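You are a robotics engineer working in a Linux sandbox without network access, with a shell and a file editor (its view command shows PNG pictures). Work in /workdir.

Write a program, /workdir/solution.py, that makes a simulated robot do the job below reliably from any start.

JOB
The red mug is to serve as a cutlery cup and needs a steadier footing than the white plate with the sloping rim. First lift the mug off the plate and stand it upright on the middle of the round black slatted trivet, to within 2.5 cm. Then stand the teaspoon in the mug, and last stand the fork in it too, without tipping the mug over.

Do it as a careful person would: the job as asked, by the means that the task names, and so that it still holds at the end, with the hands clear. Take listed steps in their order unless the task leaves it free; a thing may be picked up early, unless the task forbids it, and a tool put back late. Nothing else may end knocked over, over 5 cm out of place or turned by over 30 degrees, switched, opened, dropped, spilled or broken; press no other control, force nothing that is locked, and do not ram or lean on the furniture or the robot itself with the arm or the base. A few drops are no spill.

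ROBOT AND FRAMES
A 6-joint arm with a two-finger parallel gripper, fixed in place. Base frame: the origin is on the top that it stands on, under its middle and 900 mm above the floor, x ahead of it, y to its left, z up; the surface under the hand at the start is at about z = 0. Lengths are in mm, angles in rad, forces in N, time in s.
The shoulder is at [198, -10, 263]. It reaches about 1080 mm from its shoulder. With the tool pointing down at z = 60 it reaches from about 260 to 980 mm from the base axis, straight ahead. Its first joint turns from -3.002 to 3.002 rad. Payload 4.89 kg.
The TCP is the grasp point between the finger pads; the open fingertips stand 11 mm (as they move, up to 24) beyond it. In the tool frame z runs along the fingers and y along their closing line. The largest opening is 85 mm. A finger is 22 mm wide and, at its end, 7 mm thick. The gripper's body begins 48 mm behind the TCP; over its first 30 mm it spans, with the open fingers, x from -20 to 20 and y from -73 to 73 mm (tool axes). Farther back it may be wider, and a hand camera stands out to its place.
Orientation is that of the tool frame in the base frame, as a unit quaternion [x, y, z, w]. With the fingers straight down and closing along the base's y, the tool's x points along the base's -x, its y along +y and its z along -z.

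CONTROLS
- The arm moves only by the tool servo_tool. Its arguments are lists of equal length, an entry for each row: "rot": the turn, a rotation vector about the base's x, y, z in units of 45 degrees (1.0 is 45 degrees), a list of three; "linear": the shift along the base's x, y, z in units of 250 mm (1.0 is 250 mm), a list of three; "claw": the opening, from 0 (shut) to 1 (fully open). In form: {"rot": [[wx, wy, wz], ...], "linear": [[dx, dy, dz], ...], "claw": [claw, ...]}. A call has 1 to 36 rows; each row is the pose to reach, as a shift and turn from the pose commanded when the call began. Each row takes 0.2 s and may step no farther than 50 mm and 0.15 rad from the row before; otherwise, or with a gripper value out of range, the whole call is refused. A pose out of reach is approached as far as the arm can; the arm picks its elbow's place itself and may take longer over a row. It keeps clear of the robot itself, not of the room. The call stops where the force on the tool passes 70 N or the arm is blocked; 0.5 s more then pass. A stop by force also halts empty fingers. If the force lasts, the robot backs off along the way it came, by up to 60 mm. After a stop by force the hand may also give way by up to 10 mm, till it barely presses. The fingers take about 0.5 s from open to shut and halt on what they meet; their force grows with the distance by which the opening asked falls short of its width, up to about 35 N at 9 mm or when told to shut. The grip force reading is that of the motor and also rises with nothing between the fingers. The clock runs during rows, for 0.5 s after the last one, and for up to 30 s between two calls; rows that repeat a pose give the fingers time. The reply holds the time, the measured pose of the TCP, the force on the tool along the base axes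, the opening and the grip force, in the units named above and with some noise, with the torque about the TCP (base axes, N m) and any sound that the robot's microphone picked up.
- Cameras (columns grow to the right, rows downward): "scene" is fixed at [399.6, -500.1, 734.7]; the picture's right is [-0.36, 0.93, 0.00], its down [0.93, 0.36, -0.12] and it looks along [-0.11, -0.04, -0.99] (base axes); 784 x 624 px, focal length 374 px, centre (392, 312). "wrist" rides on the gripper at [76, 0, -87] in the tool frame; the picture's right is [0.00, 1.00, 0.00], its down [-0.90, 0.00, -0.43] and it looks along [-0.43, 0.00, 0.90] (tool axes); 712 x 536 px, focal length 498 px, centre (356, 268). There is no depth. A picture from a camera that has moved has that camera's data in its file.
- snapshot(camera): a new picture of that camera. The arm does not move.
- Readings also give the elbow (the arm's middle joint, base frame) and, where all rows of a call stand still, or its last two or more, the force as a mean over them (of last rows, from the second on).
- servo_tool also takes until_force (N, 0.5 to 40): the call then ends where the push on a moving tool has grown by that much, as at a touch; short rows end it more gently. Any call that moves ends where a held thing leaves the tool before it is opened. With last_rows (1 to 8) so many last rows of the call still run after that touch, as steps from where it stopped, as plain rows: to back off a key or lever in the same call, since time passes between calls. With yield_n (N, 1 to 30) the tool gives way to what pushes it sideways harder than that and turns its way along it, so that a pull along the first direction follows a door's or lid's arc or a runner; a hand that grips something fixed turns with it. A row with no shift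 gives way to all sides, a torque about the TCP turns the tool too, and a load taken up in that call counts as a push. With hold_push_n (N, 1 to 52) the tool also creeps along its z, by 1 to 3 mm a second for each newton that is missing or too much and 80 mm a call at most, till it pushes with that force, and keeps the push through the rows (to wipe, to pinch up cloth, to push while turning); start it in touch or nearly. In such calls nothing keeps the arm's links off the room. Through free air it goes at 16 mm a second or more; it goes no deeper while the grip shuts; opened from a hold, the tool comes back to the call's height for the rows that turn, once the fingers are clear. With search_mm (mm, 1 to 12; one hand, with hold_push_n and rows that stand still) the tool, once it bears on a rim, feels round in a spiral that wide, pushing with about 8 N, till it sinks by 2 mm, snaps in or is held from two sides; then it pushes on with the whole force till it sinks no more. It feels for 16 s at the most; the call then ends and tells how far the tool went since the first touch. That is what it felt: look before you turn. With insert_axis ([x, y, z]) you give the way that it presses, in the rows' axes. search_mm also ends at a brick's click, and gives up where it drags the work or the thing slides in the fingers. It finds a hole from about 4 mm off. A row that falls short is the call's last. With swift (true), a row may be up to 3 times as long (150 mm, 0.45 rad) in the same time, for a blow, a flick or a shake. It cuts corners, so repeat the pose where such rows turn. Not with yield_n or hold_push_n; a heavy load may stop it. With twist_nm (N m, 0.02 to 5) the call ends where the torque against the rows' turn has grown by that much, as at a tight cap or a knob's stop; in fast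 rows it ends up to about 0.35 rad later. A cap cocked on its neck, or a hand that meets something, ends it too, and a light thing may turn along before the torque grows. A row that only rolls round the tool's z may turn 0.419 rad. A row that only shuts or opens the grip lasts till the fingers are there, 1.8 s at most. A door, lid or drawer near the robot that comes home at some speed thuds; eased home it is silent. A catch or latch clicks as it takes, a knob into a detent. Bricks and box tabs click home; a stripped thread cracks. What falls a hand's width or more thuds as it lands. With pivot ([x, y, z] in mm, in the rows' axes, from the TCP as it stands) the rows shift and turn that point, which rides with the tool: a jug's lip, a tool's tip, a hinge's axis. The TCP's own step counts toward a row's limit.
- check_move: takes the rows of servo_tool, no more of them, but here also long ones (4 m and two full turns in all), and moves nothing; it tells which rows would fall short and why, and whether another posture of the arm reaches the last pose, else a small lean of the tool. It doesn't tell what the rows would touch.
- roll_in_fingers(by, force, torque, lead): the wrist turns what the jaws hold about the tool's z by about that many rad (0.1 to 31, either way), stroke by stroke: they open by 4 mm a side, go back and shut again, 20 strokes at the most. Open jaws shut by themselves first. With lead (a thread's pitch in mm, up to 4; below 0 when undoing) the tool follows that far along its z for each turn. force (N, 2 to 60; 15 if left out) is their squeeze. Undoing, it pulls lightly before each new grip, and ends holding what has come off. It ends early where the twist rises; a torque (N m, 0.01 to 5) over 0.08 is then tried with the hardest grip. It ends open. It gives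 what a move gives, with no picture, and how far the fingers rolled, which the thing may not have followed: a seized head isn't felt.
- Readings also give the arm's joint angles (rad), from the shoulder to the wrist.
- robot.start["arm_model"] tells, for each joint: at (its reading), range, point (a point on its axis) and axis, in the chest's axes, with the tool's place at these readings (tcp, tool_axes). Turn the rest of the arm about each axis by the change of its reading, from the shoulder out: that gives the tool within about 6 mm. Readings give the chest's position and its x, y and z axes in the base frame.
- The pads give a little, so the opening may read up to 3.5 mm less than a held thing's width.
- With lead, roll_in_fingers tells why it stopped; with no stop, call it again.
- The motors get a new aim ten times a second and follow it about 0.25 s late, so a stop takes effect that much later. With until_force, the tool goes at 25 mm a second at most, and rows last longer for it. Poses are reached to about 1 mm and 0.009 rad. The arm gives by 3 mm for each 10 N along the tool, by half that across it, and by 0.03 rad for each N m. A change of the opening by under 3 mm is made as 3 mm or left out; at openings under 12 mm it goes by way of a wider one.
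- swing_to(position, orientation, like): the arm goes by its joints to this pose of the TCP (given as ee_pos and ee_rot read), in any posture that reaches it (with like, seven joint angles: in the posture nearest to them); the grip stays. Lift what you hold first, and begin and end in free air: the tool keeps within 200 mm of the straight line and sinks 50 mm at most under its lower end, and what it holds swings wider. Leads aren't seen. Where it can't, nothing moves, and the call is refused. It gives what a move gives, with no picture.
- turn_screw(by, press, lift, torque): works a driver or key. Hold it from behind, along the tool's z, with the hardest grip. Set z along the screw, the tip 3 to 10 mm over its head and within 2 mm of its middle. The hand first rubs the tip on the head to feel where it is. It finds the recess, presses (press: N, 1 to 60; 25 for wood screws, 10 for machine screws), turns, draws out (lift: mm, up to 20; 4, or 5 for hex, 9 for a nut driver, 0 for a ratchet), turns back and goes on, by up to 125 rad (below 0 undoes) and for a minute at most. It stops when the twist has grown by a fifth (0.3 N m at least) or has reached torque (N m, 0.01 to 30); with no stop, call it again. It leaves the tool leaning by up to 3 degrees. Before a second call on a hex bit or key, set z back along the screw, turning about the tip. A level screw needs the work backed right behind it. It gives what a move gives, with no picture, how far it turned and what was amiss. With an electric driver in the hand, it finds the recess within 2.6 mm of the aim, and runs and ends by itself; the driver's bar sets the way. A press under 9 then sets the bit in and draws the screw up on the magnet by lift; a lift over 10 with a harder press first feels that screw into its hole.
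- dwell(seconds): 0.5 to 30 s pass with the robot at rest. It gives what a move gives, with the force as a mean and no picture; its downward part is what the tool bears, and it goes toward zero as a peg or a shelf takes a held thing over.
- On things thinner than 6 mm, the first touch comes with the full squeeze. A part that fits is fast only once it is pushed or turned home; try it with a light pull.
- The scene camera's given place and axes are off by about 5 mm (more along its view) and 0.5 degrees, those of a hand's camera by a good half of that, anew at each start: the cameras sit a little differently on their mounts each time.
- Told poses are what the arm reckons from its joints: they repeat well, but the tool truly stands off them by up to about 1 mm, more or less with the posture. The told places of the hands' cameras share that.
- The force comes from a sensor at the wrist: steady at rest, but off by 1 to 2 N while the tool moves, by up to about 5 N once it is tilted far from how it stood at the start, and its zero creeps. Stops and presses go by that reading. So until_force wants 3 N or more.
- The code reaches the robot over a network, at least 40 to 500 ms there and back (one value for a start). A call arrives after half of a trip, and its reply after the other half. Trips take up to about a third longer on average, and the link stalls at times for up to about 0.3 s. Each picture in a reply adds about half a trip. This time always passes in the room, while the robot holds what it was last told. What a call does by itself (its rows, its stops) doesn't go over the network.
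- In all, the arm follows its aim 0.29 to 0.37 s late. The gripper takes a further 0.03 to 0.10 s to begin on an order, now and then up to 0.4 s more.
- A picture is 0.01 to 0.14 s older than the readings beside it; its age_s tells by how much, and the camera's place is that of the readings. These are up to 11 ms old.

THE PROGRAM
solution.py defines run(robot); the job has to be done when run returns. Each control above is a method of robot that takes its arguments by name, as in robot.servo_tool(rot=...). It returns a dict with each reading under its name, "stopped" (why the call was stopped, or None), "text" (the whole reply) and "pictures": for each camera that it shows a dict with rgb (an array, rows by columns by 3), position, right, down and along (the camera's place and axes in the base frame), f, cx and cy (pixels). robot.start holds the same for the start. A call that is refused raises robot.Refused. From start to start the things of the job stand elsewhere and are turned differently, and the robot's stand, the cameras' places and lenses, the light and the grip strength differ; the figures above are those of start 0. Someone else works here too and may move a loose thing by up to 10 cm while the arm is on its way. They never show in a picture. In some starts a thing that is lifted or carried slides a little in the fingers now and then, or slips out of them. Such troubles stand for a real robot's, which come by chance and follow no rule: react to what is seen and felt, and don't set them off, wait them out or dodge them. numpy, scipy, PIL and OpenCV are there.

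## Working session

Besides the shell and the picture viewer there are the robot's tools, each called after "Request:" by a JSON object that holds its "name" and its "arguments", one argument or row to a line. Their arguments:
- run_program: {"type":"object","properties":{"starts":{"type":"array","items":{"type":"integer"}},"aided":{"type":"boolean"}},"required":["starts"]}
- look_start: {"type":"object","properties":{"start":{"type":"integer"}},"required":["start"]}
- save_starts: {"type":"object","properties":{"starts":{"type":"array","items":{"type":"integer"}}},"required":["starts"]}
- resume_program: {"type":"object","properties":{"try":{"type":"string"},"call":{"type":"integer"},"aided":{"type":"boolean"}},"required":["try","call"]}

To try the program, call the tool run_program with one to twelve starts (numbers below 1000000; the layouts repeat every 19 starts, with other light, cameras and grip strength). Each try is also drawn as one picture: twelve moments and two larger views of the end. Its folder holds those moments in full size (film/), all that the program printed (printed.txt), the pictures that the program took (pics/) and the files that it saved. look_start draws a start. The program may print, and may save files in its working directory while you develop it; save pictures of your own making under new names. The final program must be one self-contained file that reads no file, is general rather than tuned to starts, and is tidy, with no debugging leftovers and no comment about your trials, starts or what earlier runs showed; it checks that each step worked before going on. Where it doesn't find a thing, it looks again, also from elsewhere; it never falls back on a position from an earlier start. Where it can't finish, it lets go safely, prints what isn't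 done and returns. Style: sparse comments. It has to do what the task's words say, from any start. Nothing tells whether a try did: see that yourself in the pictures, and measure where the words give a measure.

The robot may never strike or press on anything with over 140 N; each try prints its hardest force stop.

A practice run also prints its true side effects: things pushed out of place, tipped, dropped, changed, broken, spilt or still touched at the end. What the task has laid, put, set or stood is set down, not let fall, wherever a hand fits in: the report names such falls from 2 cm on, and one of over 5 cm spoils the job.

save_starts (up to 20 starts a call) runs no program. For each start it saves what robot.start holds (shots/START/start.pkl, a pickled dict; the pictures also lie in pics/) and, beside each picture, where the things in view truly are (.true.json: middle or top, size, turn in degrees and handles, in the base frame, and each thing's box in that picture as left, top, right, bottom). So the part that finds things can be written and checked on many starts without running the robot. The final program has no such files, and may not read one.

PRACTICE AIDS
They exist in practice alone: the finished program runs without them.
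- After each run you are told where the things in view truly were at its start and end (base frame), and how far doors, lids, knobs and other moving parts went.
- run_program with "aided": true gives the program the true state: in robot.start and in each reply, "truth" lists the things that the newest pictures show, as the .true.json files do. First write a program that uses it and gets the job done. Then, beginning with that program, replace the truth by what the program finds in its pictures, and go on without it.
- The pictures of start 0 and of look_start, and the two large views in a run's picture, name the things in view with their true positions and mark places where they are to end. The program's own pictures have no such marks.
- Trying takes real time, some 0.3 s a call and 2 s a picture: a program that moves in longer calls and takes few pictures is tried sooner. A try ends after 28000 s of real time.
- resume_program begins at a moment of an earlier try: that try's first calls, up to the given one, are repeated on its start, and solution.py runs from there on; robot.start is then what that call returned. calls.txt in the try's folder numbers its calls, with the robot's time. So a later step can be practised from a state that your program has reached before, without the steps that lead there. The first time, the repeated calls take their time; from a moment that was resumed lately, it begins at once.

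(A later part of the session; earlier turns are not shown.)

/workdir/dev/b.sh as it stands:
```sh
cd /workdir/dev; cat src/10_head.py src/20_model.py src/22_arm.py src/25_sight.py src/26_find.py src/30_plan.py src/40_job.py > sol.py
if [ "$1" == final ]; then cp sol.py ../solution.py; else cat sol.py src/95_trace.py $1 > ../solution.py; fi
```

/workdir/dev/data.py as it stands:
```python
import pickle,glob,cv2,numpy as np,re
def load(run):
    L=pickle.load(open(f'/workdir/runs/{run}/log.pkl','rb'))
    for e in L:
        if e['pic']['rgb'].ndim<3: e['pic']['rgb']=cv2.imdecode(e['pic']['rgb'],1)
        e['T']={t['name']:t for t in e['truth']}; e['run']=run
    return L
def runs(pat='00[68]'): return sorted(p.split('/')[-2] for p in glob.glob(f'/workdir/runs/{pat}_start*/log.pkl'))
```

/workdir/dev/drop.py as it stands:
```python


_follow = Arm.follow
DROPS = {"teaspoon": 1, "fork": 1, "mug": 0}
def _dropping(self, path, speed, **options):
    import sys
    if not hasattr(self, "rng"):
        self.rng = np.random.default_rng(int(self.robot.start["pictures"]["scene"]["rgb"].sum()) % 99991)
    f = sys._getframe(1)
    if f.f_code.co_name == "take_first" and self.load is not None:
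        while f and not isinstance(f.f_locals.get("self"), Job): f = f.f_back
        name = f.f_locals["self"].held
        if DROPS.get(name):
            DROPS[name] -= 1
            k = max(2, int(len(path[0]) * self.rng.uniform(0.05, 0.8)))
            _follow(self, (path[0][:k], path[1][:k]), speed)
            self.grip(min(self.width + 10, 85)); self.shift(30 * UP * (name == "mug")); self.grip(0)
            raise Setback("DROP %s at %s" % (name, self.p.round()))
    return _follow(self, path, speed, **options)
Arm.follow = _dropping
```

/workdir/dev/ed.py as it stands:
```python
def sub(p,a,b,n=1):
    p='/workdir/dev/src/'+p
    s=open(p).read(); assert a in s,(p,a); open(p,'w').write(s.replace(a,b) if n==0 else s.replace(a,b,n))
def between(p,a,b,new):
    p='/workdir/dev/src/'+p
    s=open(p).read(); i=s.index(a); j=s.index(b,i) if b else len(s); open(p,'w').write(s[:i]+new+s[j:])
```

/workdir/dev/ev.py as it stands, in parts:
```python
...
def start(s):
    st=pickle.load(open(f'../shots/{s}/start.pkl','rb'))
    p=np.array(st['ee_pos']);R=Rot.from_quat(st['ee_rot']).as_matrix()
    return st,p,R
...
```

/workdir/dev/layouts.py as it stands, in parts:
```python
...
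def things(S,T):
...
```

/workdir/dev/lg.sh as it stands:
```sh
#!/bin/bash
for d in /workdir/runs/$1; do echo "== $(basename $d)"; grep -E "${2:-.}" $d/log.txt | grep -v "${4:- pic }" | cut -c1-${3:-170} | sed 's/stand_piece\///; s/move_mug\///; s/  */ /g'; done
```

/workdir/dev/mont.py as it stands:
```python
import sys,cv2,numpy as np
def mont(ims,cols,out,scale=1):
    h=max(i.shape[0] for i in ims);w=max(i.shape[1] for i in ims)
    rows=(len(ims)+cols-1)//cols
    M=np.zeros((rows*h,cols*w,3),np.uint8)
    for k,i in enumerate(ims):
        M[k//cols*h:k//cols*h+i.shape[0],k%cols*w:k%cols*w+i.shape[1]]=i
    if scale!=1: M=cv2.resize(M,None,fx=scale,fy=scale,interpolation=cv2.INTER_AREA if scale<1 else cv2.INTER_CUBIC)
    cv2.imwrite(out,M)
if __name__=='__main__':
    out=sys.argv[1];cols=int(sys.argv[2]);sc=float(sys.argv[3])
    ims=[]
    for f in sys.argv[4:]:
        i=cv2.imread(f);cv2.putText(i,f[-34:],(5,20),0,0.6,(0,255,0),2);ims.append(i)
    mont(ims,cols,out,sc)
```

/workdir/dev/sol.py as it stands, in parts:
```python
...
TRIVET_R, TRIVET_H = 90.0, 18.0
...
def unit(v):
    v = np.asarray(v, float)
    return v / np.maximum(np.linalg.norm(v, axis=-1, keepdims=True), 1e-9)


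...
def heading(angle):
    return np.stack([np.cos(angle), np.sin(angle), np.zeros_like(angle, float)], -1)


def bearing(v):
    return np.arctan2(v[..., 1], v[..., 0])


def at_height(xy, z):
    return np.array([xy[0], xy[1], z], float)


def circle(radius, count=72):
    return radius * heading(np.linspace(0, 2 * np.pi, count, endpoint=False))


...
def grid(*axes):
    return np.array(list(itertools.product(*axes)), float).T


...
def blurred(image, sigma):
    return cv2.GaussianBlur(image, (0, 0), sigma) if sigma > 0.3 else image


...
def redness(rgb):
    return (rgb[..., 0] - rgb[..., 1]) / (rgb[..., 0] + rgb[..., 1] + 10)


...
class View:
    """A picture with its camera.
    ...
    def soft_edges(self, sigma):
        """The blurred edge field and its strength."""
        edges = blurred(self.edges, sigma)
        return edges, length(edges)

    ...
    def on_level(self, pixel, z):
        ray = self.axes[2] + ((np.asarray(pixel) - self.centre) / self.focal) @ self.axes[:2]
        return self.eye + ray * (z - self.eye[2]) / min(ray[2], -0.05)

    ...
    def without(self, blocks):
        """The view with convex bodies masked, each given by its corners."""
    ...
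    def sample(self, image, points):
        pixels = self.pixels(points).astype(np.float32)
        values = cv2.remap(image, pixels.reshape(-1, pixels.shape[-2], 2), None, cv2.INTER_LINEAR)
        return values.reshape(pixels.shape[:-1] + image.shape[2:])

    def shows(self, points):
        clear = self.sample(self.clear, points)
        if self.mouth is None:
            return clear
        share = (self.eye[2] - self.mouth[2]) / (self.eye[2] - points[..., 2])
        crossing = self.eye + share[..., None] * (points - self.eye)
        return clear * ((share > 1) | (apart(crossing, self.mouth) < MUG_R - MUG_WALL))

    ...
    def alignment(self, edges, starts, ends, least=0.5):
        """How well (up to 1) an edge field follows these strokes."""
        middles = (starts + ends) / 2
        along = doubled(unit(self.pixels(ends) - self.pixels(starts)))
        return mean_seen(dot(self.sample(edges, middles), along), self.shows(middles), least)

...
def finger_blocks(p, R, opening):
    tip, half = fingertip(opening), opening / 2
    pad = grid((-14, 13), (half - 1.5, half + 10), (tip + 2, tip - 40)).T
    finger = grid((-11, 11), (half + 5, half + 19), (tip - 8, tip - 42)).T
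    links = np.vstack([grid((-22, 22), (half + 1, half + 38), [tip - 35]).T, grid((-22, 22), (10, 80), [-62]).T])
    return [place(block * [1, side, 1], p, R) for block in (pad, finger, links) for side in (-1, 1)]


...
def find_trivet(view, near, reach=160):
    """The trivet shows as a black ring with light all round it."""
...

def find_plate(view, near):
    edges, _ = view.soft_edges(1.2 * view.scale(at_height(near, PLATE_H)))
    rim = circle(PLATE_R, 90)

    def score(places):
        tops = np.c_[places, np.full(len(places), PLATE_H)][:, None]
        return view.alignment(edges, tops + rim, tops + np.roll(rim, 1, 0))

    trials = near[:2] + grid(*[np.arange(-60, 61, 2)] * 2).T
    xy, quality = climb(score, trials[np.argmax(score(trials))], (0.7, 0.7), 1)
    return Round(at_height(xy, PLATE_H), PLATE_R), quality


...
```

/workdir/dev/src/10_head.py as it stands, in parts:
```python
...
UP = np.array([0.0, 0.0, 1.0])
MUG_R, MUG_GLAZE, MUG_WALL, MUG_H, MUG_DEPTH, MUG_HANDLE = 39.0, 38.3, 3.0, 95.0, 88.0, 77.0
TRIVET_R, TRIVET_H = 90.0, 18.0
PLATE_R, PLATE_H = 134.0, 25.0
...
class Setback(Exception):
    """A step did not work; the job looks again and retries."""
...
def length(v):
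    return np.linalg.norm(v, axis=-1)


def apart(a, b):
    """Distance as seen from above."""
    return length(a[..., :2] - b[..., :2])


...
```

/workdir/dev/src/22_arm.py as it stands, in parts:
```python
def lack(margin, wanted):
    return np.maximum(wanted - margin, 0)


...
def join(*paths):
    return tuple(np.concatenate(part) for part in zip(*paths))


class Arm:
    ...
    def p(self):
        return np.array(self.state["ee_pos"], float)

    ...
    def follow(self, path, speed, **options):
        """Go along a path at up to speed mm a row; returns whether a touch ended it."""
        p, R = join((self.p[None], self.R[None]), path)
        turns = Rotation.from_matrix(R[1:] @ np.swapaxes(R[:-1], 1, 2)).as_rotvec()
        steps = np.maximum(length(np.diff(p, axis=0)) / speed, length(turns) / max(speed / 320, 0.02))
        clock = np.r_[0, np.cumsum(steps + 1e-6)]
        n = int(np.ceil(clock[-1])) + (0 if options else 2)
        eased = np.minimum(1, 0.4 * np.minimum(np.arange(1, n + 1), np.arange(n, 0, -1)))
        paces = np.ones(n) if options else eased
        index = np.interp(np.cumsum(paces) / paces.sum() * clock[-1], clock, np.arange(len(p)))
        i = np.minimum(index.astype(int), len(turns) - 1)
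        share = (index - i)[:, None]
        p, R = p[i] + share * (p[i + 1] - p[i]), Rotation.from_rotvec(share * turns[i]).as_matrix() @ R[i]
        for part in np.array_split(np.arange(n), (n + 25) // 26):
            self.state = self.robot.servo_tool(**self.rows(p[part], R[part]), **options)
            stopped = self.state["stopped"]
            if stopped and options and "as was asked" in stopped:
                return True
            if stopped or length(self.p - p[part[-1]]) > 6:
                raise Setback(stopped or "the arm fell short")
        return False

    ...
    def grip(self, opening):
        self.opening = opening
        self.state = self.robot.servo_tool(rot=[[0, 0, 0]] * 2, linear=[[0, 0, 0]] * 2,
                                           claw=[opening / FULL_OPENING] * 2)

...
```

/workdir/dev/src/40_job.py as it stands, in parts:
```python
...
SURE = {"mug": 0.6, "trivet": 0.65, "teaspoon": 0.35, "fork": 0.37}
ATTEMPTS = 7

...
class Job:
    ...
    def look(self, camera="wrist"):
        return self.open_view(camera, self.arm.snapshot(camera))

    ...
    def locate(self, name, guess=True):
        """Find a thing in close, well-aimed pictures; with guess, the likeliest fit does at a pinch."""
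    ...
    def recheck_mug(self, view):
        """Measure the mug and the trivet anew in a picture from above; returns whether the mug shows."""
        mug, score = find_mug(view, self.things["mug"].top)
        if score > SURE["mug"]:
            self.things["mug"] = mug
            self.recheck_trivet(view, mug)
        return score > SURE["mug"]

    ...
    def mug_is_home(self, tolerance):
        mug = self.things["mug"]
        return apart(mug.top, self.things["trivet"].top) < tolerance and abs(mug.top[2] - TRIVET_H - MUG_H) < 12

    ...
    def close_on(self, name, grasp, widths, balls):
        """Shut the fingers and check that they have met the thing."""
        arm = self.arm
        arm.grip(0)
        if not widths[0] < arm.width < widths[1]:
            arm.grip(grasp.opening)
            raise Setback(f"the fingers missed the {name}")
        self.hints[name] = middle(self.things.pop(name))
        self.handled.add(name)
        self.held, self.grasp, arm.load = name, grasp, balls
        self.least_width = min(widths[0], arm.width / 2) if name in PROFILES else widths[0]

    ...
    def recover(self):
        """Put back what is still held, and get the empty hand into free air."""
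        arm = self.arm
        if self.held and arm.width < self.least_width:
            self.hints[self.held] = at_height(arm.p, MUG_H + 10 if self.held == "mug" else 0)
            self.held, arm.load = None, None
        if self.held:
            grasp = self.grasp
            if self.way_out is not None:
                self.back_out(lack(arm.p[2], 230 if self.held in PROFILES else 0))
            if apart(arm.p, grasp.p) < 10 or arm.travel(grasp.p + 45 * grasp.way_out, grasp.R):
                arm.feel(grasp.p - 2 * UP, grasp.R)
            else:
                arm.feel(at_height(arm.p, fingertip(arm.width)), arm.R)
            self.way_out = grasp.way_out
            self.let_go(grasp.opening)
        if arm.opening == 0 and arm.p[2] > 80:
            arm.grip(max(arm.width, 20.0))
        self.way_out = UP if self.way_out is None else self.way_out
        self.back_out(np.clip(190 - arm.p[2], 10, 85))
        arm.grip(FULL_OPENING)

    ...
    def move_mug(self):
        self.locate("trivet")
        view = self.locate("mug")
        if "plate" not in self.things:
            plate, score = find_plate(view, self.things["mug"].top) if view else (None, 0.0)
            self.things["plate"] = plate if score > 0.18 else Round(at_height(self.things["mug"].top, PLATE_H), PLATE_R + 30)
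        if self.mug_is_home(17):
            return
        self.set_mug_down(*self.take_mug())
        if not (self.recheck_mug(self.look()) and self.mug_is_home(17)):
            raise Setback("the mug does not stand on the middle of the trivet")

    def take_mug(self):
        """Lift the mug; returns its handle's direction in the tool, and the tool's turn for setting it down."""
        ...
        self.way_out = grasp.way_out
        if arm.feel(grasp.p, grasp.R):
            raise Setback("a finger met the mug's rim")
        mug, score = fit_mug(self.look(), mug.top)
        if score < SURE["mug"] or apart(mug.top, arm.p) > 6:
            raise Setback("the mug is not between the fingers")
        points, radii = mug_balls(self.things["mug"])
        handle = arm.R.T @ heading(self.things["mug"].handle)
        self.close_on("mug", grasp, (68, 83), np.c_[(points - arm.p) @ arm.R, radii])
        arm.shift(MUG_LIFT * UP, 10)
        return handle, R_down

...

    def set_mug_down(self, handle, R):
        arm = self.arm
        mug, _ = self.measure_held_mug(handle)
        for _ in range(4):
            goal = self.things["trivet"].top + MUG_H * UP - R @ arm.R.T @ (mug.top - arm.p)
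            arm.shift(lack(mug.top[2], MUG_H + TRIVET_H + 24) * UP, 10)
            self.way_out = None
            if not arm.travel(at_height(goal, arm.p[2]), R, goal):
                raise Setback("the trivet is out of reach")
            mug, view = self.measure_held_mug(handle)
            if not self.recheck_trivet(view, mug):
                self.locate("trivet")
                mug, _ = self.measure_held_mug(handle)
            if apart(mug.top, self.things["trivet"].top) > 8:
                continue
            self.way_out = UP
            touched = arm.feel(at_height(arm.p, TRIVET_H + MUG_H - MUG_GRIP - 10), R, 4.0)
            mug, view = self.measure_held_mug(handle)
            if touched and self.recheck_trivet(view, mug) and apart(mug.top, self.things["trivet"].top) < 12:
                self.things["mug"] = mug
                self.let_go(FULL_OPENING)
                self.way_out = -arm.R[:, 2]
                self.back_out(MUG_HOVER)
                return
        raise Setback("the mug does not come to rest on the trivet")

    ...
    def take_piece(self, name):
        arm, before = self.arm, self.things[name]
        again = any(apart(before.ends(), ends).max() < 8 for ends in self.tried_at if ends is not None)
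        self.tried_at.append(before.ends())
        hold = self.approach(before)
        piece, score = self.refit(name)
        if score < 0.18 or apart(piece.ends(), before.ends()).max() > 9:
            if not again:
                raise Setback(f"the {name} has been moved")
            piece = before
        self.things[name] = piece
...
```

```bash
cd /workdir/dev && cat > t34.py <<'EOF'
import sys,glob,os,cv2
from data import *
from mont import mont
from sol import *
ims=[]
for s in range(19):
    d=sorted(glob.glob('../runs/01[2-7]_start%d'%s))
    tilts=[]
    for x in d:
        try: L=load(os.path.basename(x))
        except: continue
        tilts.append(max([t['tilt'] for e in L for t in e['truth'] if t['name']=='trivet']))
    e=L[0]; t=[t for t in e['truth'] if t['name']=='trivet'][0]
    v=View(e['pic']); c=np.array(t['centre'])
    x,y=np.meshgrid(np.arange(-150,150,1.),-np.arange(-150,150,1.))
    im=v.sample(v.rgb,at_height(c,0)+np.dstack([x,y,0*x]))[:,:,::-1].astype(np.uint8).copy()
    cv2.putText(im,'%d yaw %d %s'%(s,t['yaw'],tilts),(5,20),0,0.55,(0,255,0),2); cv2.circle(im,(150,150),2,(0,255,0),-1)
    ims.append(im)
ims.append(ims[0]*0)
mont(ims,5,'a.png',0.9)
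EOF
python t34.py
```

```text
(no output)
```

View /workdir/dev/a.png

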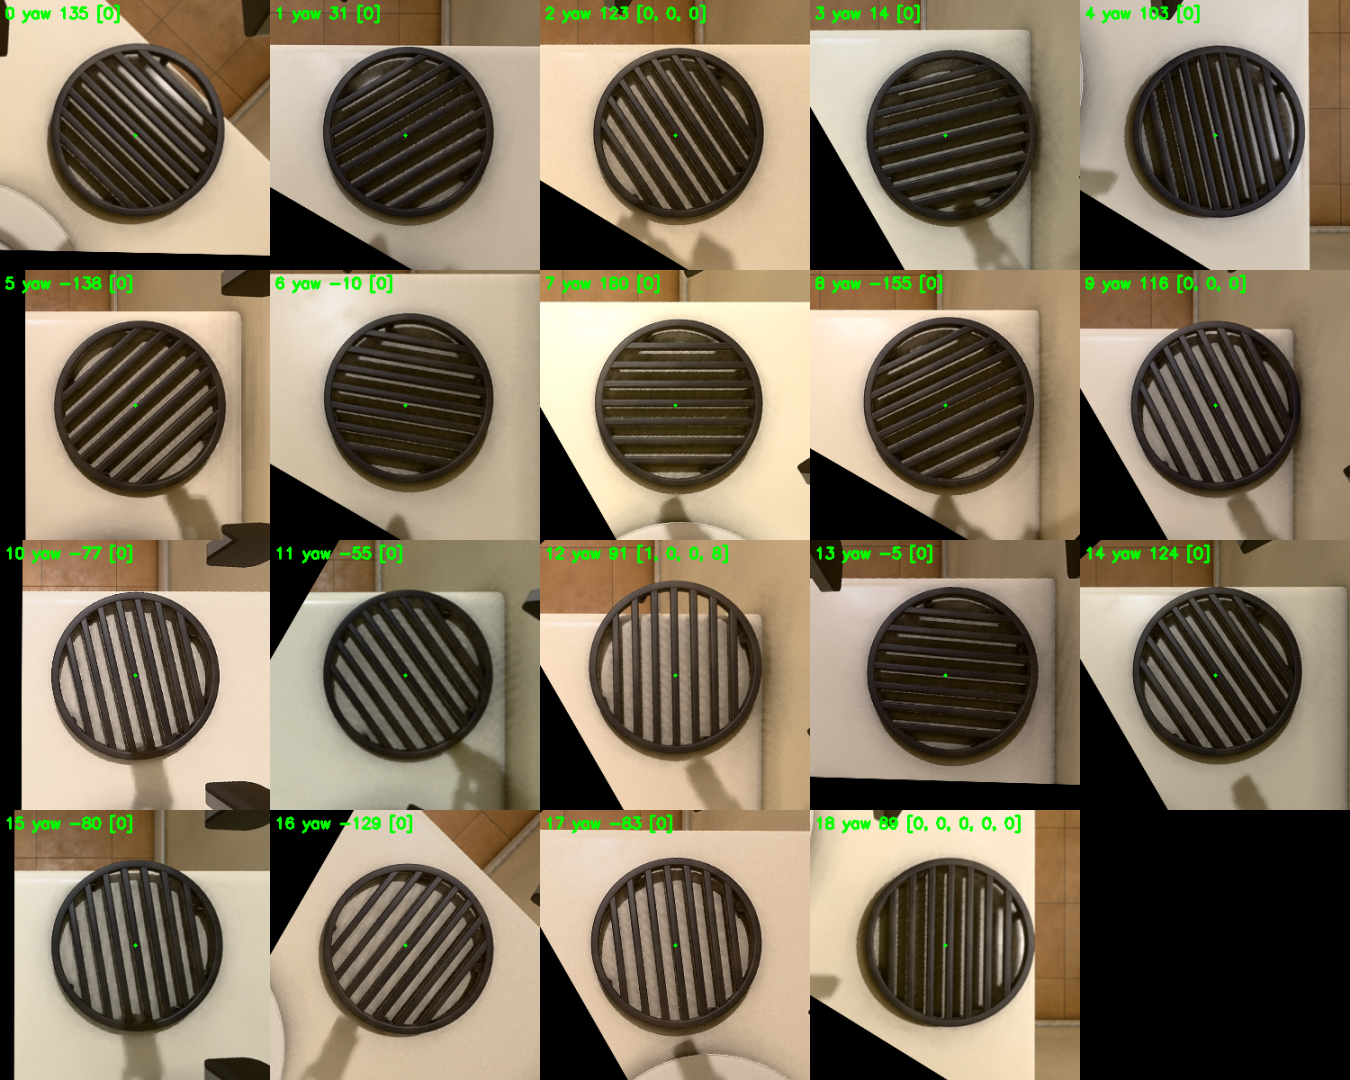

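```bash
cd /workdir/dev && cat > e1.py <<'EOF'
from ed import *
sub('26_find.py','''def find_plate(view, near):''','''def find_edge(view, trivet):
    """The direction in which the counter's edge lies, if it runs under the trivet."""
    view = view.without([np.vstack([at_height(trivet.top, z) + circle(TRIVET_R + 3) for z in (0, TRIVET_H)])])
    way, distance = grid(np.radians(np.arange(0, 360, 1.0)), np.arange(55, 86, 1.0))
    foot, along = at_height(trivet.top, 0) + heading(way) * distance[:, None], heading(way + np.pi / 2)
    starts, ends = (foot[:, None] + along[:, None] * (np.arange(-170, 170, 10) + t)[:, None] for t in (0, 10))
    scores = view.alignment(view.soft_edges(1.0)[0], starts, ends, 0.4)
    return heading(way[np.argmax(scores)]), scores.max()


def find_plate(view, near):''')
EOF
python e1.py; ./b.sh; cat > t35.py <<'EOF'
import sys,glob,os,cv2
from data import *
from sol import *
for s in range(19):
    out=[]
    for x in sorted(glob.glob('../runs/01[2-7]_start%d'%s))[-3:]:
        try: L=load(os.path.basename(x))
        except: continue
        e=L[0]; v=View(e['pic']).without(finger_blocks(e['p'],e['R'],85))
        t,_=find_trivet(v,v.on_level(v.centre,0),300)
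        d,sc=find_edge(v,t); out.append('%4.0f %.2f'%(np.degrees(bearing(d)),sc))
    print(s,out)
EOF
python t35.py
```

```text
0 [' -44 0.40']
1 ['   3 0.23']
2 ['  15 0.15', '  13 0.14', '  14 0.15']
3 [' 180 0.20']
4 [' -90 0.21']
5 [' 180 0.18']
6 [' 174 0.11']
7 [' 175 0.13']
8 ['-179 0.24']
9 [' 179 0.32', ' 179 0.31', ' 179 0.33']
10 ['  13 0.20']
11 ['  94 0.13']
12 ['  90 0.38', '  90 0.38', '  90 0.39']
13 [' 180 0.22']
14 [' 177 0.23']
15 ['  91 0.36']
16 [' -23 0.11']
17 ['-113 0.14']
18 [' -90 0.25', ' -90 0.25', ' -90 0.30']
```

```bash
cd /workdir/dev && cat > e1.py <<'EOF'
from ed import *
between('26_find.py','def find_edge(view, trivet):','def find_plate','''def towards_edge(view, trivet):
    """The direction in which the floor shows right beside the trivet, or zero if the counter runs all round it."""
    ways = circle(1, 120)
    ring = at_height(trivet.top, 0) + (TRIVET_R + 11) * ways
    rgb = view.sample(blurred(view.rgb, 1.5), ring)
    lit = (view.shows(ring) > 0.99) & (rgb.mean(-1) > 45)
    floor = lit & (redness(rgb) - np.median(redness(rgb)) > 0.08)
    return unit(ways[floor].sum(0)) if floor.sum() > 4 else np.zeros(3)


''')
EOF
python e1.py; ./b.sh; sed -i "s/d,sc=find_edge(v,t); out.append.*/d=towards_edge(v,t); out.append('%4.0f'%np.degrees(bearing(d)) if d.any() else '-')/" t35.py; python t35.py | tr '\n' ' '
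```

```text
0 ['-'] 1 ['-'] 2 ['-', '-', '-'] 3 ['-'] 4 ['-'] 5 ['-'] 6 ['-'] 7 ['-'] 8 ['-'] 9 ['-', '-', '-'] 10 ['  90'] 11 ['-'] 12 [' 129', ' 129', ' 129'] 13 ['-'] 14 ['-'] 15 ['  99'] 16 ['-'] 17 ['-'] 18 ['-', '-', '-'] 
```

```bash
cd /workdir/dev && sed -i 's/(TRIVET_R + 11) \* ways/(TRIVET_R + 16) * ways/' src/26_find.py && ./b.sh && python t35.py | tr '\n' ' '
```

```text
0 ['  31'] 1 ['  88'] 2 ['  90', '  90', '  92'] 3 ['-'] 4 ['-'] 5 ['-'] 6 ['-'] 7 ['-'] 8 ['-'] 9 [' 111', ' 111', ' 111'] 10 ['  93'] 11 ['-'] 12 [' 120', ' 120', ' 120'] 13 ['-'] 14 ['-'] 15 [' 100'] 16 ['-'] 17 ['-'] 18 ['  -0', '  -0', '  -0'] 
```

```bash
cd /workdir/dev && cat > ../solution.py <<'EOF'
def run(robot):
    print(robot.start["text"][:600])
    r = robot.servo_tool(rot=[[0,0,0]]*2, linear=[[0,0,0]]*2, claw=[20/85]*2); print(r["ee_pos"], r["force"], r["stopped"], r["gripper_width"])
    r = robot.servo_tool(rot=[[0,0,0]]*7, linear=[[0,0,z/250] for z in (5,15,27,39,51,60,65)], claw=[20/85]*7); print(r["ee_pos"], r["force"], r["stopped"])
    print(r["text"][:300])
EOF
```

```text
(no output)
```

Request:
{"name": "resume_program", "arguments": {
  "try": "016_start12",
  "call": 14,
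  "aided": true
}}

```text
start 12: the program ran to its end; ended at 26 s after 2 calls; force stops 0; side effects: none; picture: runs/018_start12/film.png
truly, at the start (base frame, mm): mug middle [532.0, -231.0, 54.0], turned -180.0 degrees; trivet middle [752.0, 87.0, 9.0], turned 91.0 degrees; teaspoon middle [365.0, 41.0, 7.0], turned -129.0 degrees; clean mug top [550.0, -231.0, 13.0], turned -180.0 degrees; fork middle [305.0, -106.0, 11.0], turned -24.0 degrees; dinner plate middle [589.0, -230.0, 13.0], turned -180.0 degrees; egg cup middle [369.0, -350.0, 31.0], turned 180.0 degrees
truly, at the end (base frame, mm): mug middle [533.0, -202.0, 54.0], turned -180.0 degrees; trivet middle [752.0, 87.0, 9.0], turned 91.0 degrees; teaspoon middle [365.0, 41.0, 7.0], turned -129.0 degrees; clean mug top [551.0, -202.0, 13.0], turned -180.0 degrees; fork middle [305.0, -106.0, 11.0], turned -24.0 degrees; dinner plate middle [589.0, -230.0, 13.0], turned 180.0 degrees; egg cup middle [369.0, -350.0, 31.0], turned 180.0 degrees
clock: 21.6
ee_pos: [551.6, -232.5, 125.4]
ee_rot: [0.001, 1.0, -0.005, 0.004]
force: [1.0, -0.8, 11.8]
torque: [-0.11, 0.1, 0.01]
gripper_width: 0.0
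grasp_force: 33.4
joint angles: [-0.689, 0.389, 0.0, 2.016, 2.416, 1.573, -0.688]
elbow: [189.2, -97.0, 655.9]
joints allow a turn about the tool's z of: [3.665, -2.269]
chest position: [-0.0, -0.1, 262.9]
chest axes: [[1.0, 0.0, 0.0002], [0.0, 1.0, -0.0001], [-0.0002, 0.0001, 1.0]]
stopped in row 6: the held thing left the tool; the commanded pose is now the measured one
[551.6, -232.5, 125.5] [0.2, 0.4, 0.0] None 19.8
[550.2, -231.0, 184.2] [-0.1, 0.6, -0.2] None
clock: 25.7
ee_pos: [550.2, -231.0, 184.2]
ee_rot: [0.001, 1.0, 0.0, 0.003]
force: [-0.1, 0.6, -0.2]
torque: [-0.08, 0.0, -0.01]
gripper_width: 19.8
grasp_force: 0.0
joint angles: [-0.691, 0.283, 0.0, 1.965, 2.25, 1.567, -0.691]
elbow: [156.1, -69.8, 671.0]
joints allow a turn about the tool's z of:
```

```bash
cd /workdir/dev && sed -i 's/(TRIVET_R + 16) \* ways/(TRIVET_R + 15) * ways/' src/26_find.py && cat > e1.py <<'EOF'
from ed import *
sub('22_arm.py','length(self.p - p[part[-1]]) > 6','length(self.p - p[part[-1]]) > 12')
J='40_job.py'
sub(J,'''        arm.grip(0)
        if not widths[0]''','''        arm.grip(lack(4, widths[0]))
        if not widths[0]''')
sub(J,'(68, 83)','(70, 83)')
sub(J,'''        if arm.opening == 0 and arm.p[2] > 80:
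            arm.grip(max(arm.width, 20.0))
''','''        if arm.opening == 0 and arm.p[2] > 80:
            arm.grip(20.0)
''')
sub(J,'''        self.locate("trivet")
        view = self.locate("mug")
''','''        view = self.locate("trivet")
        # A trivet that juts over the counter's edge may rock unless it is loaded a little inboard.
        inboard = -10 * towards_edge(view, self.things["trivet"]) if view else np.zeros(3)
        view = self.locate("mug")
''')
sub(J,'''        if self.mug_is_home(17):
            return
        self.set_mug_down(*self.take_mug())
        if not (self.recheck_mug(self.look()) and self.mug_is_home(17)):
''','''        if self.mug_is_home(20):
            return
        self.set_mug_down(*self.take_mug(), inboard)
        if not (self.recheck_mug(self.look()) and self.mug_is_home(20)):
''')
sub(J,'''    def set_mug_down(self, handle, R):
        arm = self.arm
''','''    def set_mug_down(self, handle, R, inboard):
        arm = self.arm
        seat = inboard - MUG_BALANCE * R @ handle + MUG_H * UP
''')
sub(J,'''goal = self.things["trivet"].top + MUG_H * UP - R''','''goal = self.things["trivet"].top + seat - R''')
sub(J,'''if apart(mug.top, self.things["trivet"].top) > 8:''','''if apart(mug.top, self.things["trivet"].top + seat) > 7:''')
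sub(J,'''and apart(mug.top, self.things["trivet"].top) < 12:''','''and apart(mug.top, self.things["trivet"].top + seat) < 9:''')
sub('10_head.py','TRIVET_R, TRIVET_H =','MUG_BALANCE = 3.0\nTRIVET_R, TRIVET_H =')
sub(J,''' for ends in self.tried_at if ends is not None)''',''' for ends in self.tried_at)''')
sub(J,'ATTEMPTS = 7','ATTEMPTS = 12')
between(J,'def run(robot):',None,'''def run(robot):
    job = Job(robot)
    steps = [("stand the mug on the trivet", job.move_mug),
             ("stand the teaspoon in the mug", partial(job.stand_piece, "teaspoon")),
             ("stand the fork in the mug", partial(job.stand_piece, "fork"))]
    while steps:
        for _ in range(ATTEMPTS):
            try:
                steps[0][1]()
                break
            except (Setback, robot.Refused) as setback:
                print(f"Setback: {setback}.")
                with contextlib.suppress(Setback, robot.Refused):
                    job.recover()
        else:
            print(f"Not done: {'; '.join(text for text, _ in steps)}.")
            return
        steps.pop(0)
    offset = apart(job.things["mug"].top, job.things["trivet"].top)
    verdict = "Done" if job.mug_is_home(25) else "Not done: the mug has been shifted"
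    print(f"{verdict}. The mug stands {offset:.0f} mm from the trivet's middle, with the teaspoon and the fork in it.")
''')
sub('22_arm.py','''            if stopped or length(self.p - p[part[-1]]) > 12:
                raise Setback(stopped or "the arm fell short")''','''            if stopped or length(self.p - p[part[-1]]) > 12:
                raise Setback((stopped or "the arm fell short").split(";")[0])''')
EOF
python e1.py; sed -i 's/self.grip(min(self.width + 10, 85)); self.shift(30 \* UP \* (name == "mug")); self.grip(0)/o = self.opening; self.grip(min(self.width + 10, 85)); self.shift(30 * UP * (name == "mug")); self.grip(o)/' drop.py; ./b.sh drop.py; python -c "import ast;ast.parse(open('../solution.py').read())"
```

```text
(no output)
```

Request:
{"name": "run_program", "arguments": {
  "starts": [19,20,22,23,24,25],
  "aided": true
}}

```text
start 19: the program ran to its end; ended at 252 s after 132 calls; force stops 0; side effects: none; picture: runs/019_start19/film.png
truly, at the start (base frame, mm): mug middle [318.0, -557.0, 54.0], turned 135.0 degrees; trivet middle [484.0, -392.0, 9.0], turned 135.0 degrees; teaspoon middle [158.0, -284.0, 7.0], turned -157.0 degrees; clean mug top [330.0, -569.0, 13.0], turned 135.0 degrees; fork middle [248.0, -317.0, 11.0], turned 52.0 degrees
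truly, at the end (base frame, mm): mug middle [465.0, -393.0, 66.0], turned 135.0 degrees; trivet middle [484.0, -392.0, 9.0], turned 135.0 degrees; teaspoon middle [492.0, -394.0, 86.0], turned 175.0 degrees; clean mug top [477.0, -405.0, 25.0], turned 135.0 degrees; fork middle [488.0, -383.0, 104.0], turned 58.0 degrees; dinner plate middle [301.0, -576.0, 13.0], turned 135.0 degrees
Setback: DROP teaspoon at [ 275. -328.   72.].
Setback: DROP fork at [ 325. -382.   72.].
Done. The mug stands 13 mm from the trivet's middle, with the teaspoon and the fork in it.

start 20: the program ran to its end; ended at 393 s after 208 calls; force stops 0; side effects: none; picture: runs/019_start20/film.png
truly, at the start (base frame, mm): mug middle [564.0, -187.0, 54.0], turned -180.0 degrees; trivet middle [562.0, 97.0, 9.0], turned 31.0 degrees; teaspoon middle [339.0, 128.0, 7.0], turned -151.0 degrees; clean mug top [582.0, -187.0, 13.0], turned -180.0 degrees; fork middle [262.0, -140.0, 11.0], turned -102.0 degrees
truly, at the end (base frame, mm): mug middle [546.0, 90.0, 66.0], turned 180.0 degrees; trivet middle [562.0, 97.0, 9.0], turned 31.0 degrees; teaspoon middle [569.0, 86.0, 84.0], turned -64.0 degrees; clean mug top [564.0, 90.0, 25.0], turned 180.0 degrees; fork middle [549.0, 111.0, 105.0], turned 110.0 degrees; dinner plate middle [535.0, -180.0, 13.0], turned 180.0 degrees
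Setback: stopped in row 6: the held thing left the tool.
Setback: DROP teaspoon at [365. 114.  72.].
Setback: stopped in row 6: the held thing left the tool.
Setback: stopped in row 1: the held thing left the tool.
Setback: DROP fork at [394.   8.  72.].
Done. The mug stands 6 mm from the trivet's middle, with the teaspoon and the fork in it.

start 22: the program ran to its end; ended at 258 s after 131 calls; force stops 0; side effects: none; picture: runs/019_start22/film.png
truly, at the start (base frame, mm): mug middle [612.0, -259.0, 54.0], turned -180.0 degrees; trivet middle [759.0, 30.0, 9.0], turned 14.0 degrees; teaspoon middle [458.0, 76.0, 7.0], turned -134.0 degrees; clean mug top [630.0, -259.0, 13.0], turned -180.0 degrees; fork middle [358.0, -162.0, 11.0], turned -146.0 degrees
truly, at the end (base frame, mm): mug middle [744.0, 27.0, 66.0], turned 180.0 degrees; trivet middle [759.0, 30.0, 9.0], turned 14.0 degrees; teaspoon middle [770.0, 26.0, 84.0], turned -56.0 degrees; clean mug top [762.0, 27.0, 25.0], turned 180.0 degrees; fork middle [768.0, 2.0, 105.0], turned -61.0 degrees; dinner plate middle [620.0, -281.0, 13.0], turned 180.0 degrees
Setback: DROP teaspoon at [489.  45.  71.].
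Setback: DROP fork at [542. -84.  72.].
Done. The mug stands 1 mm from the trivet's middle, with the teaspoon and the fork in it.

start 23: the program ran to its end; ended at 280 s after 152 calls; force stops 0; side effects: none; picture: runs/019_start23/film.png
truly, at the start (base frame, mm): mug middle [52.0, -475.0, 54.0], turned 90.0 degrees; trivet middle [294.0, -574.0, 9.0], turned 103.0 degrees; teaspoon middle [369.0, -324.0, 7.0], turned -86.0 degrees; clean mug top [52.0, -493.0, 13.0], turned 90.0 degrees; fork middle [208.0, -252.0, 11.0], turned 7.0 degrees; dinner plate middle [20.0, -522.0, 13.0], turned 90.0 degrees
truly, at the end (base frame, mm): mug middle [288.0, -565.0, 66.0], turned 90.0 degrees; trivet middle [294.0, -574.0, 9.0], turned 103.0 degrees; teaspoon middle [288.0, -589.0, 84.0], turned -70.0 degrees; clean mug top [288.0, -583.0, 25.0], turned 90.0 degrees; fork middle [307.0, -602.0, 105.0], turned -62.0 degrees; dinner plate middle [20.0, -522.0, 13.0], turned 90.0 degrees
Setback: DROP teaspoon at [ 297. -411.   71.].
Setback: DROP fork at [ 197. -372.   73.].
Done. The mug stands 10 mm from the trivet's middle, with the teaspoon and the fork in it.

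start 24: the program ran to its end; ended at 284 s after 142 calls; force stops 0; side effects: none; picture: runs/019_start24/film.png
truly, at the start (base frame, mm): mug middle [611.0, -202.0, 54.0], turned -180.0 degrees; trivet middle [684.0, 93.0, 9.0], turned -138.0 degrees; teaspoon middle [395.0, 145.0, 7.0], turned -115.0 degrees; clean mug top [629.0, -202.0, 13.0], turned -180.0 degrees; fork middle [382.0, -59.0, 11.0], turned 62.0 degrees
truly, at the end (base frame, mm): mug middle [670.0, 90.0, 66.0], turned -180.0 degrees; trivet middle [684.0, 93.0, 9.0], turned -138.0 degrees; teaspoon middle [693.0, 88.0, 84.0], turned -45.0 degrees; clean mug top [687.0, 90.0, 25.0], turned -180.0 degrees; fork middle [669.0, 108.0, 105.0], turned 119.0 degrees; dinner plate middle [663.0, -180.0, 13.0], turned 180.0 degrees
Setback: DROP teaspoon at [493.  64.  75.].
Setback: DROP fork at [498.  17.  70.].
Setback: the fork has been moved.
Done. The mug stands 5 mm from the trivet's middle, with the teaspoon and the fork in it.

start 25: the program ran to its end; ended at 313 s after 128 calls; force stops 0; side effects: none; picture: runs/019_start25/film.png
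truly, at the start (base frame, mm): mug middle [538.0, -201.0, 54.0], turned -180.0 degrees; trivet middle [639.0, 53.0, 9.0], turned -10.0 degrees; teaspoon middle [397.0, -12.0, 7.0], turned -164.0 degrees; clean mug top [556.0, -201.0, 13.0], turned -180.0 degrees; fork middle [245.0, -187.0, 11.0], turned -53.0 degrees; dinner plate middle [570.0, -224.0, 13.0], turned 180.0 degrees
truly, at the end (base frame, mm): mug middle [625.0, 51.0, 66.0], turned -180.0 degrees; trivet middle [639.0, 53.0, 9.0], turned -10.0 degrees; teaspoon middle [645.0, 56.0, 84.0], turned 88.0 degrees; clean mug top [643.0, 51.0, 25.0], turned -180.0 degrees; fork middle [643.0, 24.0, 105.0], turned -75.0 degrees; dinner plate middle [570.0, -224.0, 13.0], turned 180.0 degrees
Setback: DROP teaspoon at [465. -35.  72.].
Setback: DROP fork at [418. -87.  75.].
Done. The mug stands 3 mm from the trivet's middle, with the teaspoon and the fork in it.
```

```bash
cd /workdir/dev && ./lg.sh '019_start2[045]' 'examine|approach|refit|close_on|##|left|standing|WAY|take_first|IN HAND' 130 ' pic \|raise' | sed 's/stopped in row//; s/the held thing left the tool; the commande//'
```

```text
== 019_start20
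 24 close_on mug w 77.5 off [-0.3 -0.2 1. ] tau 0
 31 take_first True to [566. 91. 120.]
 42 examine fork 0.24 err [-205.3 -188.1 -22.8] face 1.0 tilt 0
 51 examine fork 0.25 err [-460.2 234.5 -88.6] face 0.9 tilt 0
 56 examine fork 0.17 err [ 35.1 141.1 45.1] face 1.0 tilt 0
 68 examine fork 0.54 err [ 4.6 -0. -2.4] face 1.0 tilt 0
 76 examine teaspoon 0.57 err [-1.5 2.2 2.4] face 1.0 tilt 0
 88 approach end 1 s -20 tilt 28 roll -0 side 1 open 26 bite 3.1 cost 2.5
 88 refit teaspoon 0.38 err [ 4. -0.4 2. ] face 1.0 tilt 0 moved 6.2
 98 refit teaspoon 0.26 err [6.6 0.2 2.2] face 1.0 tilt 0 moved 2.7
 101 close_on teaspoon w 7.1 off [-0.3 0.3 -0.6] tau 28
 102 STOP  6:  [] at [357. 138.7 71.4] w 0.0 F [-0.4, -1.0, -0.2]
 102 ## Setback:  6: the held thing left the tool.
 115 examine teaspoon 0.50 err [2.1 1.1 3.3] face 1.0 tilt 13
 125 approach end 1 s -20 tilt 20 roll 0 side 1 open 26 bite 4.2 cost 1.5
 125 refit teaspoon 0.46 err [ 2.3 -0.8 2.5] face 1.0 tilt 13 moved 2.5
 135 refit teaspoon 0.31 err [ 2.6 -0.5 2.6] face 1.0 tilt 13 moved 0.7
 138 close_on teaspoon w 7.6 off [ 0. -0. -0.7] tau 20
 146 ## Setback: DROP teaspoon at [365. 114. 72.].
 158 examine teaspoon 0.51 err [ 1.8 -1.1 3.2] face 1.0 tilt 18
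 169 approach end 1 s -20 tilt 20 roll -0 side 1 open 26 bite 4.1 cost 1.5
 169 refit teaspoon 0.47 err [ 1.6 -0.5 2.8] face 1.0 tilt 18 moved 0.7
 179 refit teaspoon 0.32 err [ 1. -0.3 2.9] face 1.0 tilt 18 moved 1.2
 181 close_on teaspoon w 7.1 off [ 0.8 -0.1 -0.4] tau 20
 183 STOP  6:  [] at [370.4 121.6 71.6] w 0.0 F [0.0, -0.6, -0.6]
 183 ## Setback:  6: the held thing left the tool.
 196 examine teaspoon 0.52 err [ 3.5 -0.5 2.8] face 1.0 tilt 18
 206 approach end 1 s -20 tilt 20 roll -0 side 1 open 26 bite 3.9 cost 1.6
 206 refit teaspoon 0.39 err [ 2.9 -0.9 2.8] face 1.0 tilt 18 moved 0.9
 216 refit teaspoon 0.27 err [ 3.7 -0.4 2.8] face 1.0 tilt 18 moved 1.0
 219 close_on teaspoon w 7.1 off [-0.2 0.4 -0.4] tau 20
 224 take_first True to [440. 56. 72.]
 225 STOP  1:  [] at [439.7 56.1 71.7] w 0.0 F [-0.6, 0.1, -0.3]
 225 ## Setback:  1: the held thing left the tool.
 240 examine teaspoon 0.46 err [ 1.6 -0.8 2.7] face 0.9 tilt 0
 252 approach end -1 s 12 tilt 20 roll 0 side 1 open 23 bite 9.8 cost 0.0
 252 refit teaspoon 0.37 err [-1.9 0.1 2.4] face 1.0 tilt 0 moved 3.8
 262 refit teaspoon 0.31 err [-2.7 -0.6 2.2] face 1.0 tilt 0 moved 2.0
 265 close_on teaspoon w 6.0 off [-0.1 -0.2 -0.1] tau 20
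 270 take_first True to [453. 26. 71.]
 276 take_first True to [578. 69. 219.]
 280 look IN HAND err [-1.8 -0.6 2.9] face 0.5 tilt 57 tiltpred 57
 288 find_standing teaspoon 0.38 err [-2.6 0.6 5.4] face 0.7 tilt 54
 293 examine fork 0.53 err [-1.9 1.2 -2.3] face 1.0 tilt 0
 301 approach end -1 s 6 tilt 28 roll -0 side 1 open 24 bite 7.5 cost 0.8
 301 refit fork 0.42 err [-1.2 -0.8 -2.2] face 1.0 tilt 0 moved 3.0
 309 refit fork 0.43 err [ 1.4 -0.7 -2.3] face 1.0 tilt 0 moved 2.6
 312 close_on fork w 7.1 off [-0.2 0.2 0.2] tau 28
 322 ## Setback: DROP fork at [394. 8. 72.].
 336 examine fork 0.59 err [-2.2 -1.7 -2.3] face 1.0 tilt 0
 348 approach end -1 s 6 tilt 20 roll 0 side 1 open 24 bite 7.5 cost 0.0
 348 refit fork 0.45 err [-0. -0.3 -1.6] face 1.0 tilt 0 moved 2.9
 358 refit fork 0.44 err [-1.1 -0.9 -2.3] face 1.0 tilt 0 moved 2.3
 362 close_on fork w 7.6 off [ 0.1 -0.5 -0.2] tau 20
 375 take_first True to [ 510. -110. 71.]
 381 take_first True to [543. 112. 242.]
 386 look IN HAND err [ 2.3 -0.4 2.1] face 0.4 tilt 54 tiltpred 66
 393 find_standing fork 0.37 err [ 2.8 1.3 -0.7] face 0.6 tilt 50
 393 ## Done. The mug stands 6 mm from the trivet's middle, with the teaspoon and the fork in it.
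== 019_start24
 17 close_on mug w 77.2 off [ 0. -0.9 -0.2] tau 0
 25 take_first True to [688. 90. 120.]
 39 examine fork 0.24 err [-351.3 119. -35.7] face 1.0 tilt 0
 44 examine fork 0.57 err [-0.9 -1.8 -2. ] face 1.0 tilt 0
 54 examine teaspoon 0.43 err [-0.5 1.8 2.8] face 1.0 tilt 0
 63 approach end -1 s 12 tilt 28 roll -9 side 1 open 23 bite 6.2 cost 1.2
 63 refit teaspoon 0.39 err [-0.7 -1. 2.2] face 1.0 tilt 0 moved 3.8
 71 refit teaspoon 0.35 err [-0.8 -1.6 1.9] face 1.0 tilt 0 moved 1.2
 74 close_on teaspoon w 5.5 off [0.5 0. 0.2] tau 30
 84 ## Setback: DROP teaspoon at [493. 64. 75.].
 98 examine teaspoon 0.49 err [ 1.4 -3. 1.9] face 1.0 tilt 5
 108 approach end -1 s 12 tilt 36 roll 0 side 1 open 23 bite 10.1 cost 0.4
 108 refit teaspoon 0.44 err [-1.2 -2.3 2. ] face 1.0 tilt 5 moved 2.8
 119 refit teaspoon 0.25 err [ 0.6 -2.2 2.2] face 1.0 tilt 5 moved 1.8
 122 close_on teaspoon w 6.0 off [ 0.1 -0.2 -0.1] tau 36
 127 take_first True to [596. -2. 71.]
 133 take_first True to [706. 72. 220.]
 138 look IN HAND err [-1.5 -0.2 2.7] face 0.5 tilt 57 tiltpred 57
 146 find_standing teaspoon 0.43 err [-2.4 -2.9 4.7] face 0.7 tilt 53
 151 examine fork 0.66 err [-3.3 2.6 -1.9] face 1.0 tilt 0
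 166 approach end -1 s 6 tilt 44 roll 0 side 1 open 24 bite 9.7 cost 0.8
 166 refit fork 0.21 err [-3.2 -0.5 -0.9] face 1.0 tilt 0 moved 3.2
 175 refit fork 0.23 err [-1.3 -0.8 -2.2] face 1.0 tilt 0 moved 2.0
 178 close_on fork w 7.6 off [ 0.2 0.4 -0.2] tau 44
 189 ## Setback: DROP fork at [498. 17. 70.].
 203 examine fork 0.63 err [-3.9 1.9 -2.4] face 1.0 tilt 0
 216 approach end -1 s 6 tilt 44 roll 0 side 1 open 24 bite 9.3 cost 0.8
 216 refit fork 0.15 err [-2.2 -1.2 -0.9] face 1.0 tilt 0 moved 4.3
 216 ## Setback: the fork has been moved.
 232 examine fork 0.66 err [-5.1 1.7 -1.5] face 1.0 tilt 0
 245 approach end -1 s 6 tilt 44 roll 0 side 1 open 24 bite 10.3 cost 0.8
 245 refit fork 0.15 err [-2.7 -0.6 -2.2] face 1.0 tilt 0 moved 3.5
 256 refit fork 0.16 err [-2.1 -0.7 -2.3] face 1.0 tilt 0 moved 4.0
 259 close_on fork w 7.6 off [-0.7 -0.6 -0.7] tau 44
 265 take_first True to [558. 55. 70.]
 271 take_first True to [659. 102. 243.]
 276 look IN HAND err [-5.2 -0.3 -1.7] face 0.4 tilt 65 tiltpred 66
 283 find_standing fork 0.40 err [ 7.9 -0. -2. ] face 0.6 tilt 49
 283 ## Done. The mug stands 5 mm from the trivet's middle, with the teaspoon and the fork in it.
== 019_start25
 22 close_on mug w 77.2 off [-0.2 -0.5 0.2] tau 0
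 32 take_first True to [644. 50. 119.]
 52 examine fork 0.54 err [ 0.3 -1.6 -0.3] face 1.0 tilt 0
 63 examine teaspoon 0.51 err [-0.9 1.6 2. ] face 1.0 tilt 0
 77 approach end 1 s -20 tilt 20 roll 0 side 1 open 26 bite 3.2 cost 2.2
 77 refit teaspoon 0.40 err [ 2.9 -0.5 1.9] face 1.0 tilt 0 moved 4.7
 90 refit teaspoon 0.29 err [ 4.1 -0.7 1.9] face 1.0 tilt 0 moved 1.3
 93 close_on teaspoon w 7.0 off [ 0.1 -0.3 -0.2] tau 20
 105 ## Setback: DROP teaspoon at [465. -35. 72.].
 123 examine teaspoon 0.49 err [0.7 1. 2.7] face 1.0 tilt 5
 135 approach end -1 s 12 tilt 20 roll -0 side 1 open 23 bite 9.6 cost 0.4
 135 refit teaspoon 0.42 err [-1.9 0.9 2.1] face 1.0 tilt 5 moved 2.6
 147 refit teaspoon 0.36 err [-2.2 0.7 1.9] face 1.0 tilt 5 moved 0.8
 151 close_on teaspoon w 5.9 off [-0.1 0.1 -0.3] tau 20
 161 take_first True to [531. -15. 72.]
 167 take_first True to [643. 74. 218.]
 172 look IN HAND err [-1.5 0.4 2.9] face 0.5 tilt 57 tiltpred 57
 183 find_standing teaspoon 0.35 err [-3.7 1.7 6. ] face 0.7 tilt 54
 190 examine fork 0.50 err [-1.6 -1.9 -0.2] face 1.0 tilt 0
 201 approach end -1 s 6 tilt 28 roll -9 side -1 open 24 bite 5.7 cost 1.7
 201 refit fork 0.61 err [ 0.1 -1.6 -1.6] face 1.0 tilt 0 moved 4.0
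 212 refit fork 0.46 err [-1. -1.2 -2.2] face 1.0 tilt 0 moved 1.8
 216 close_on fork w 7.0 off [ 0.4 -0.1 -0.4] tau 30
 229 ## Setback: DROP fork at [418. -87. 75.].
 248 examine fork 0.59 err [ 2. -1.2 -1.4] face 1.0 tilt 0
 265 approach end -1 s 6 tilt 36 roll 0 side -1 open 24 bite 8.9 cost 0.7
 265 refit fork 0.57 err [ 0.7 -1. -2.1] face 1.0 tilt 0 moved 1.4
 278 refit fork 0.40 err [-0.7 -1.2 -2.3] face 1.0 tilt 0 moved 1.5
 282 close_on fork w 7.0 off [-0.3 -0.1 -0.5] tau 36
 289 take_first True to [550. -43. 71.]
 296 take_first True to [632. 23. 244.]
 301 look IN HAND err [-0.1 0.1 -2.3] face 0.4 tilt 65 tiltpred 66
 312 find_standing fork 0.56 err [-1.2 -1.7 -2.9] face 0.7 tilt 50
 312 ## Done. The mug stands 3 mm from the trivet's middle, with the teaspoon and the fork in it.
```

```bash
cd /workdir/dev && sed 's/^DROPS = .*/DROPS = {"mug": 1}/' drop.py > dropmug.py && cat >> dropmug.py <<'EOF'
Job.stand_piece = lambda self, name: None
ATTEMPTS = 4
EOF
./b.sh dropmug.py
```

```text
(no output)
```

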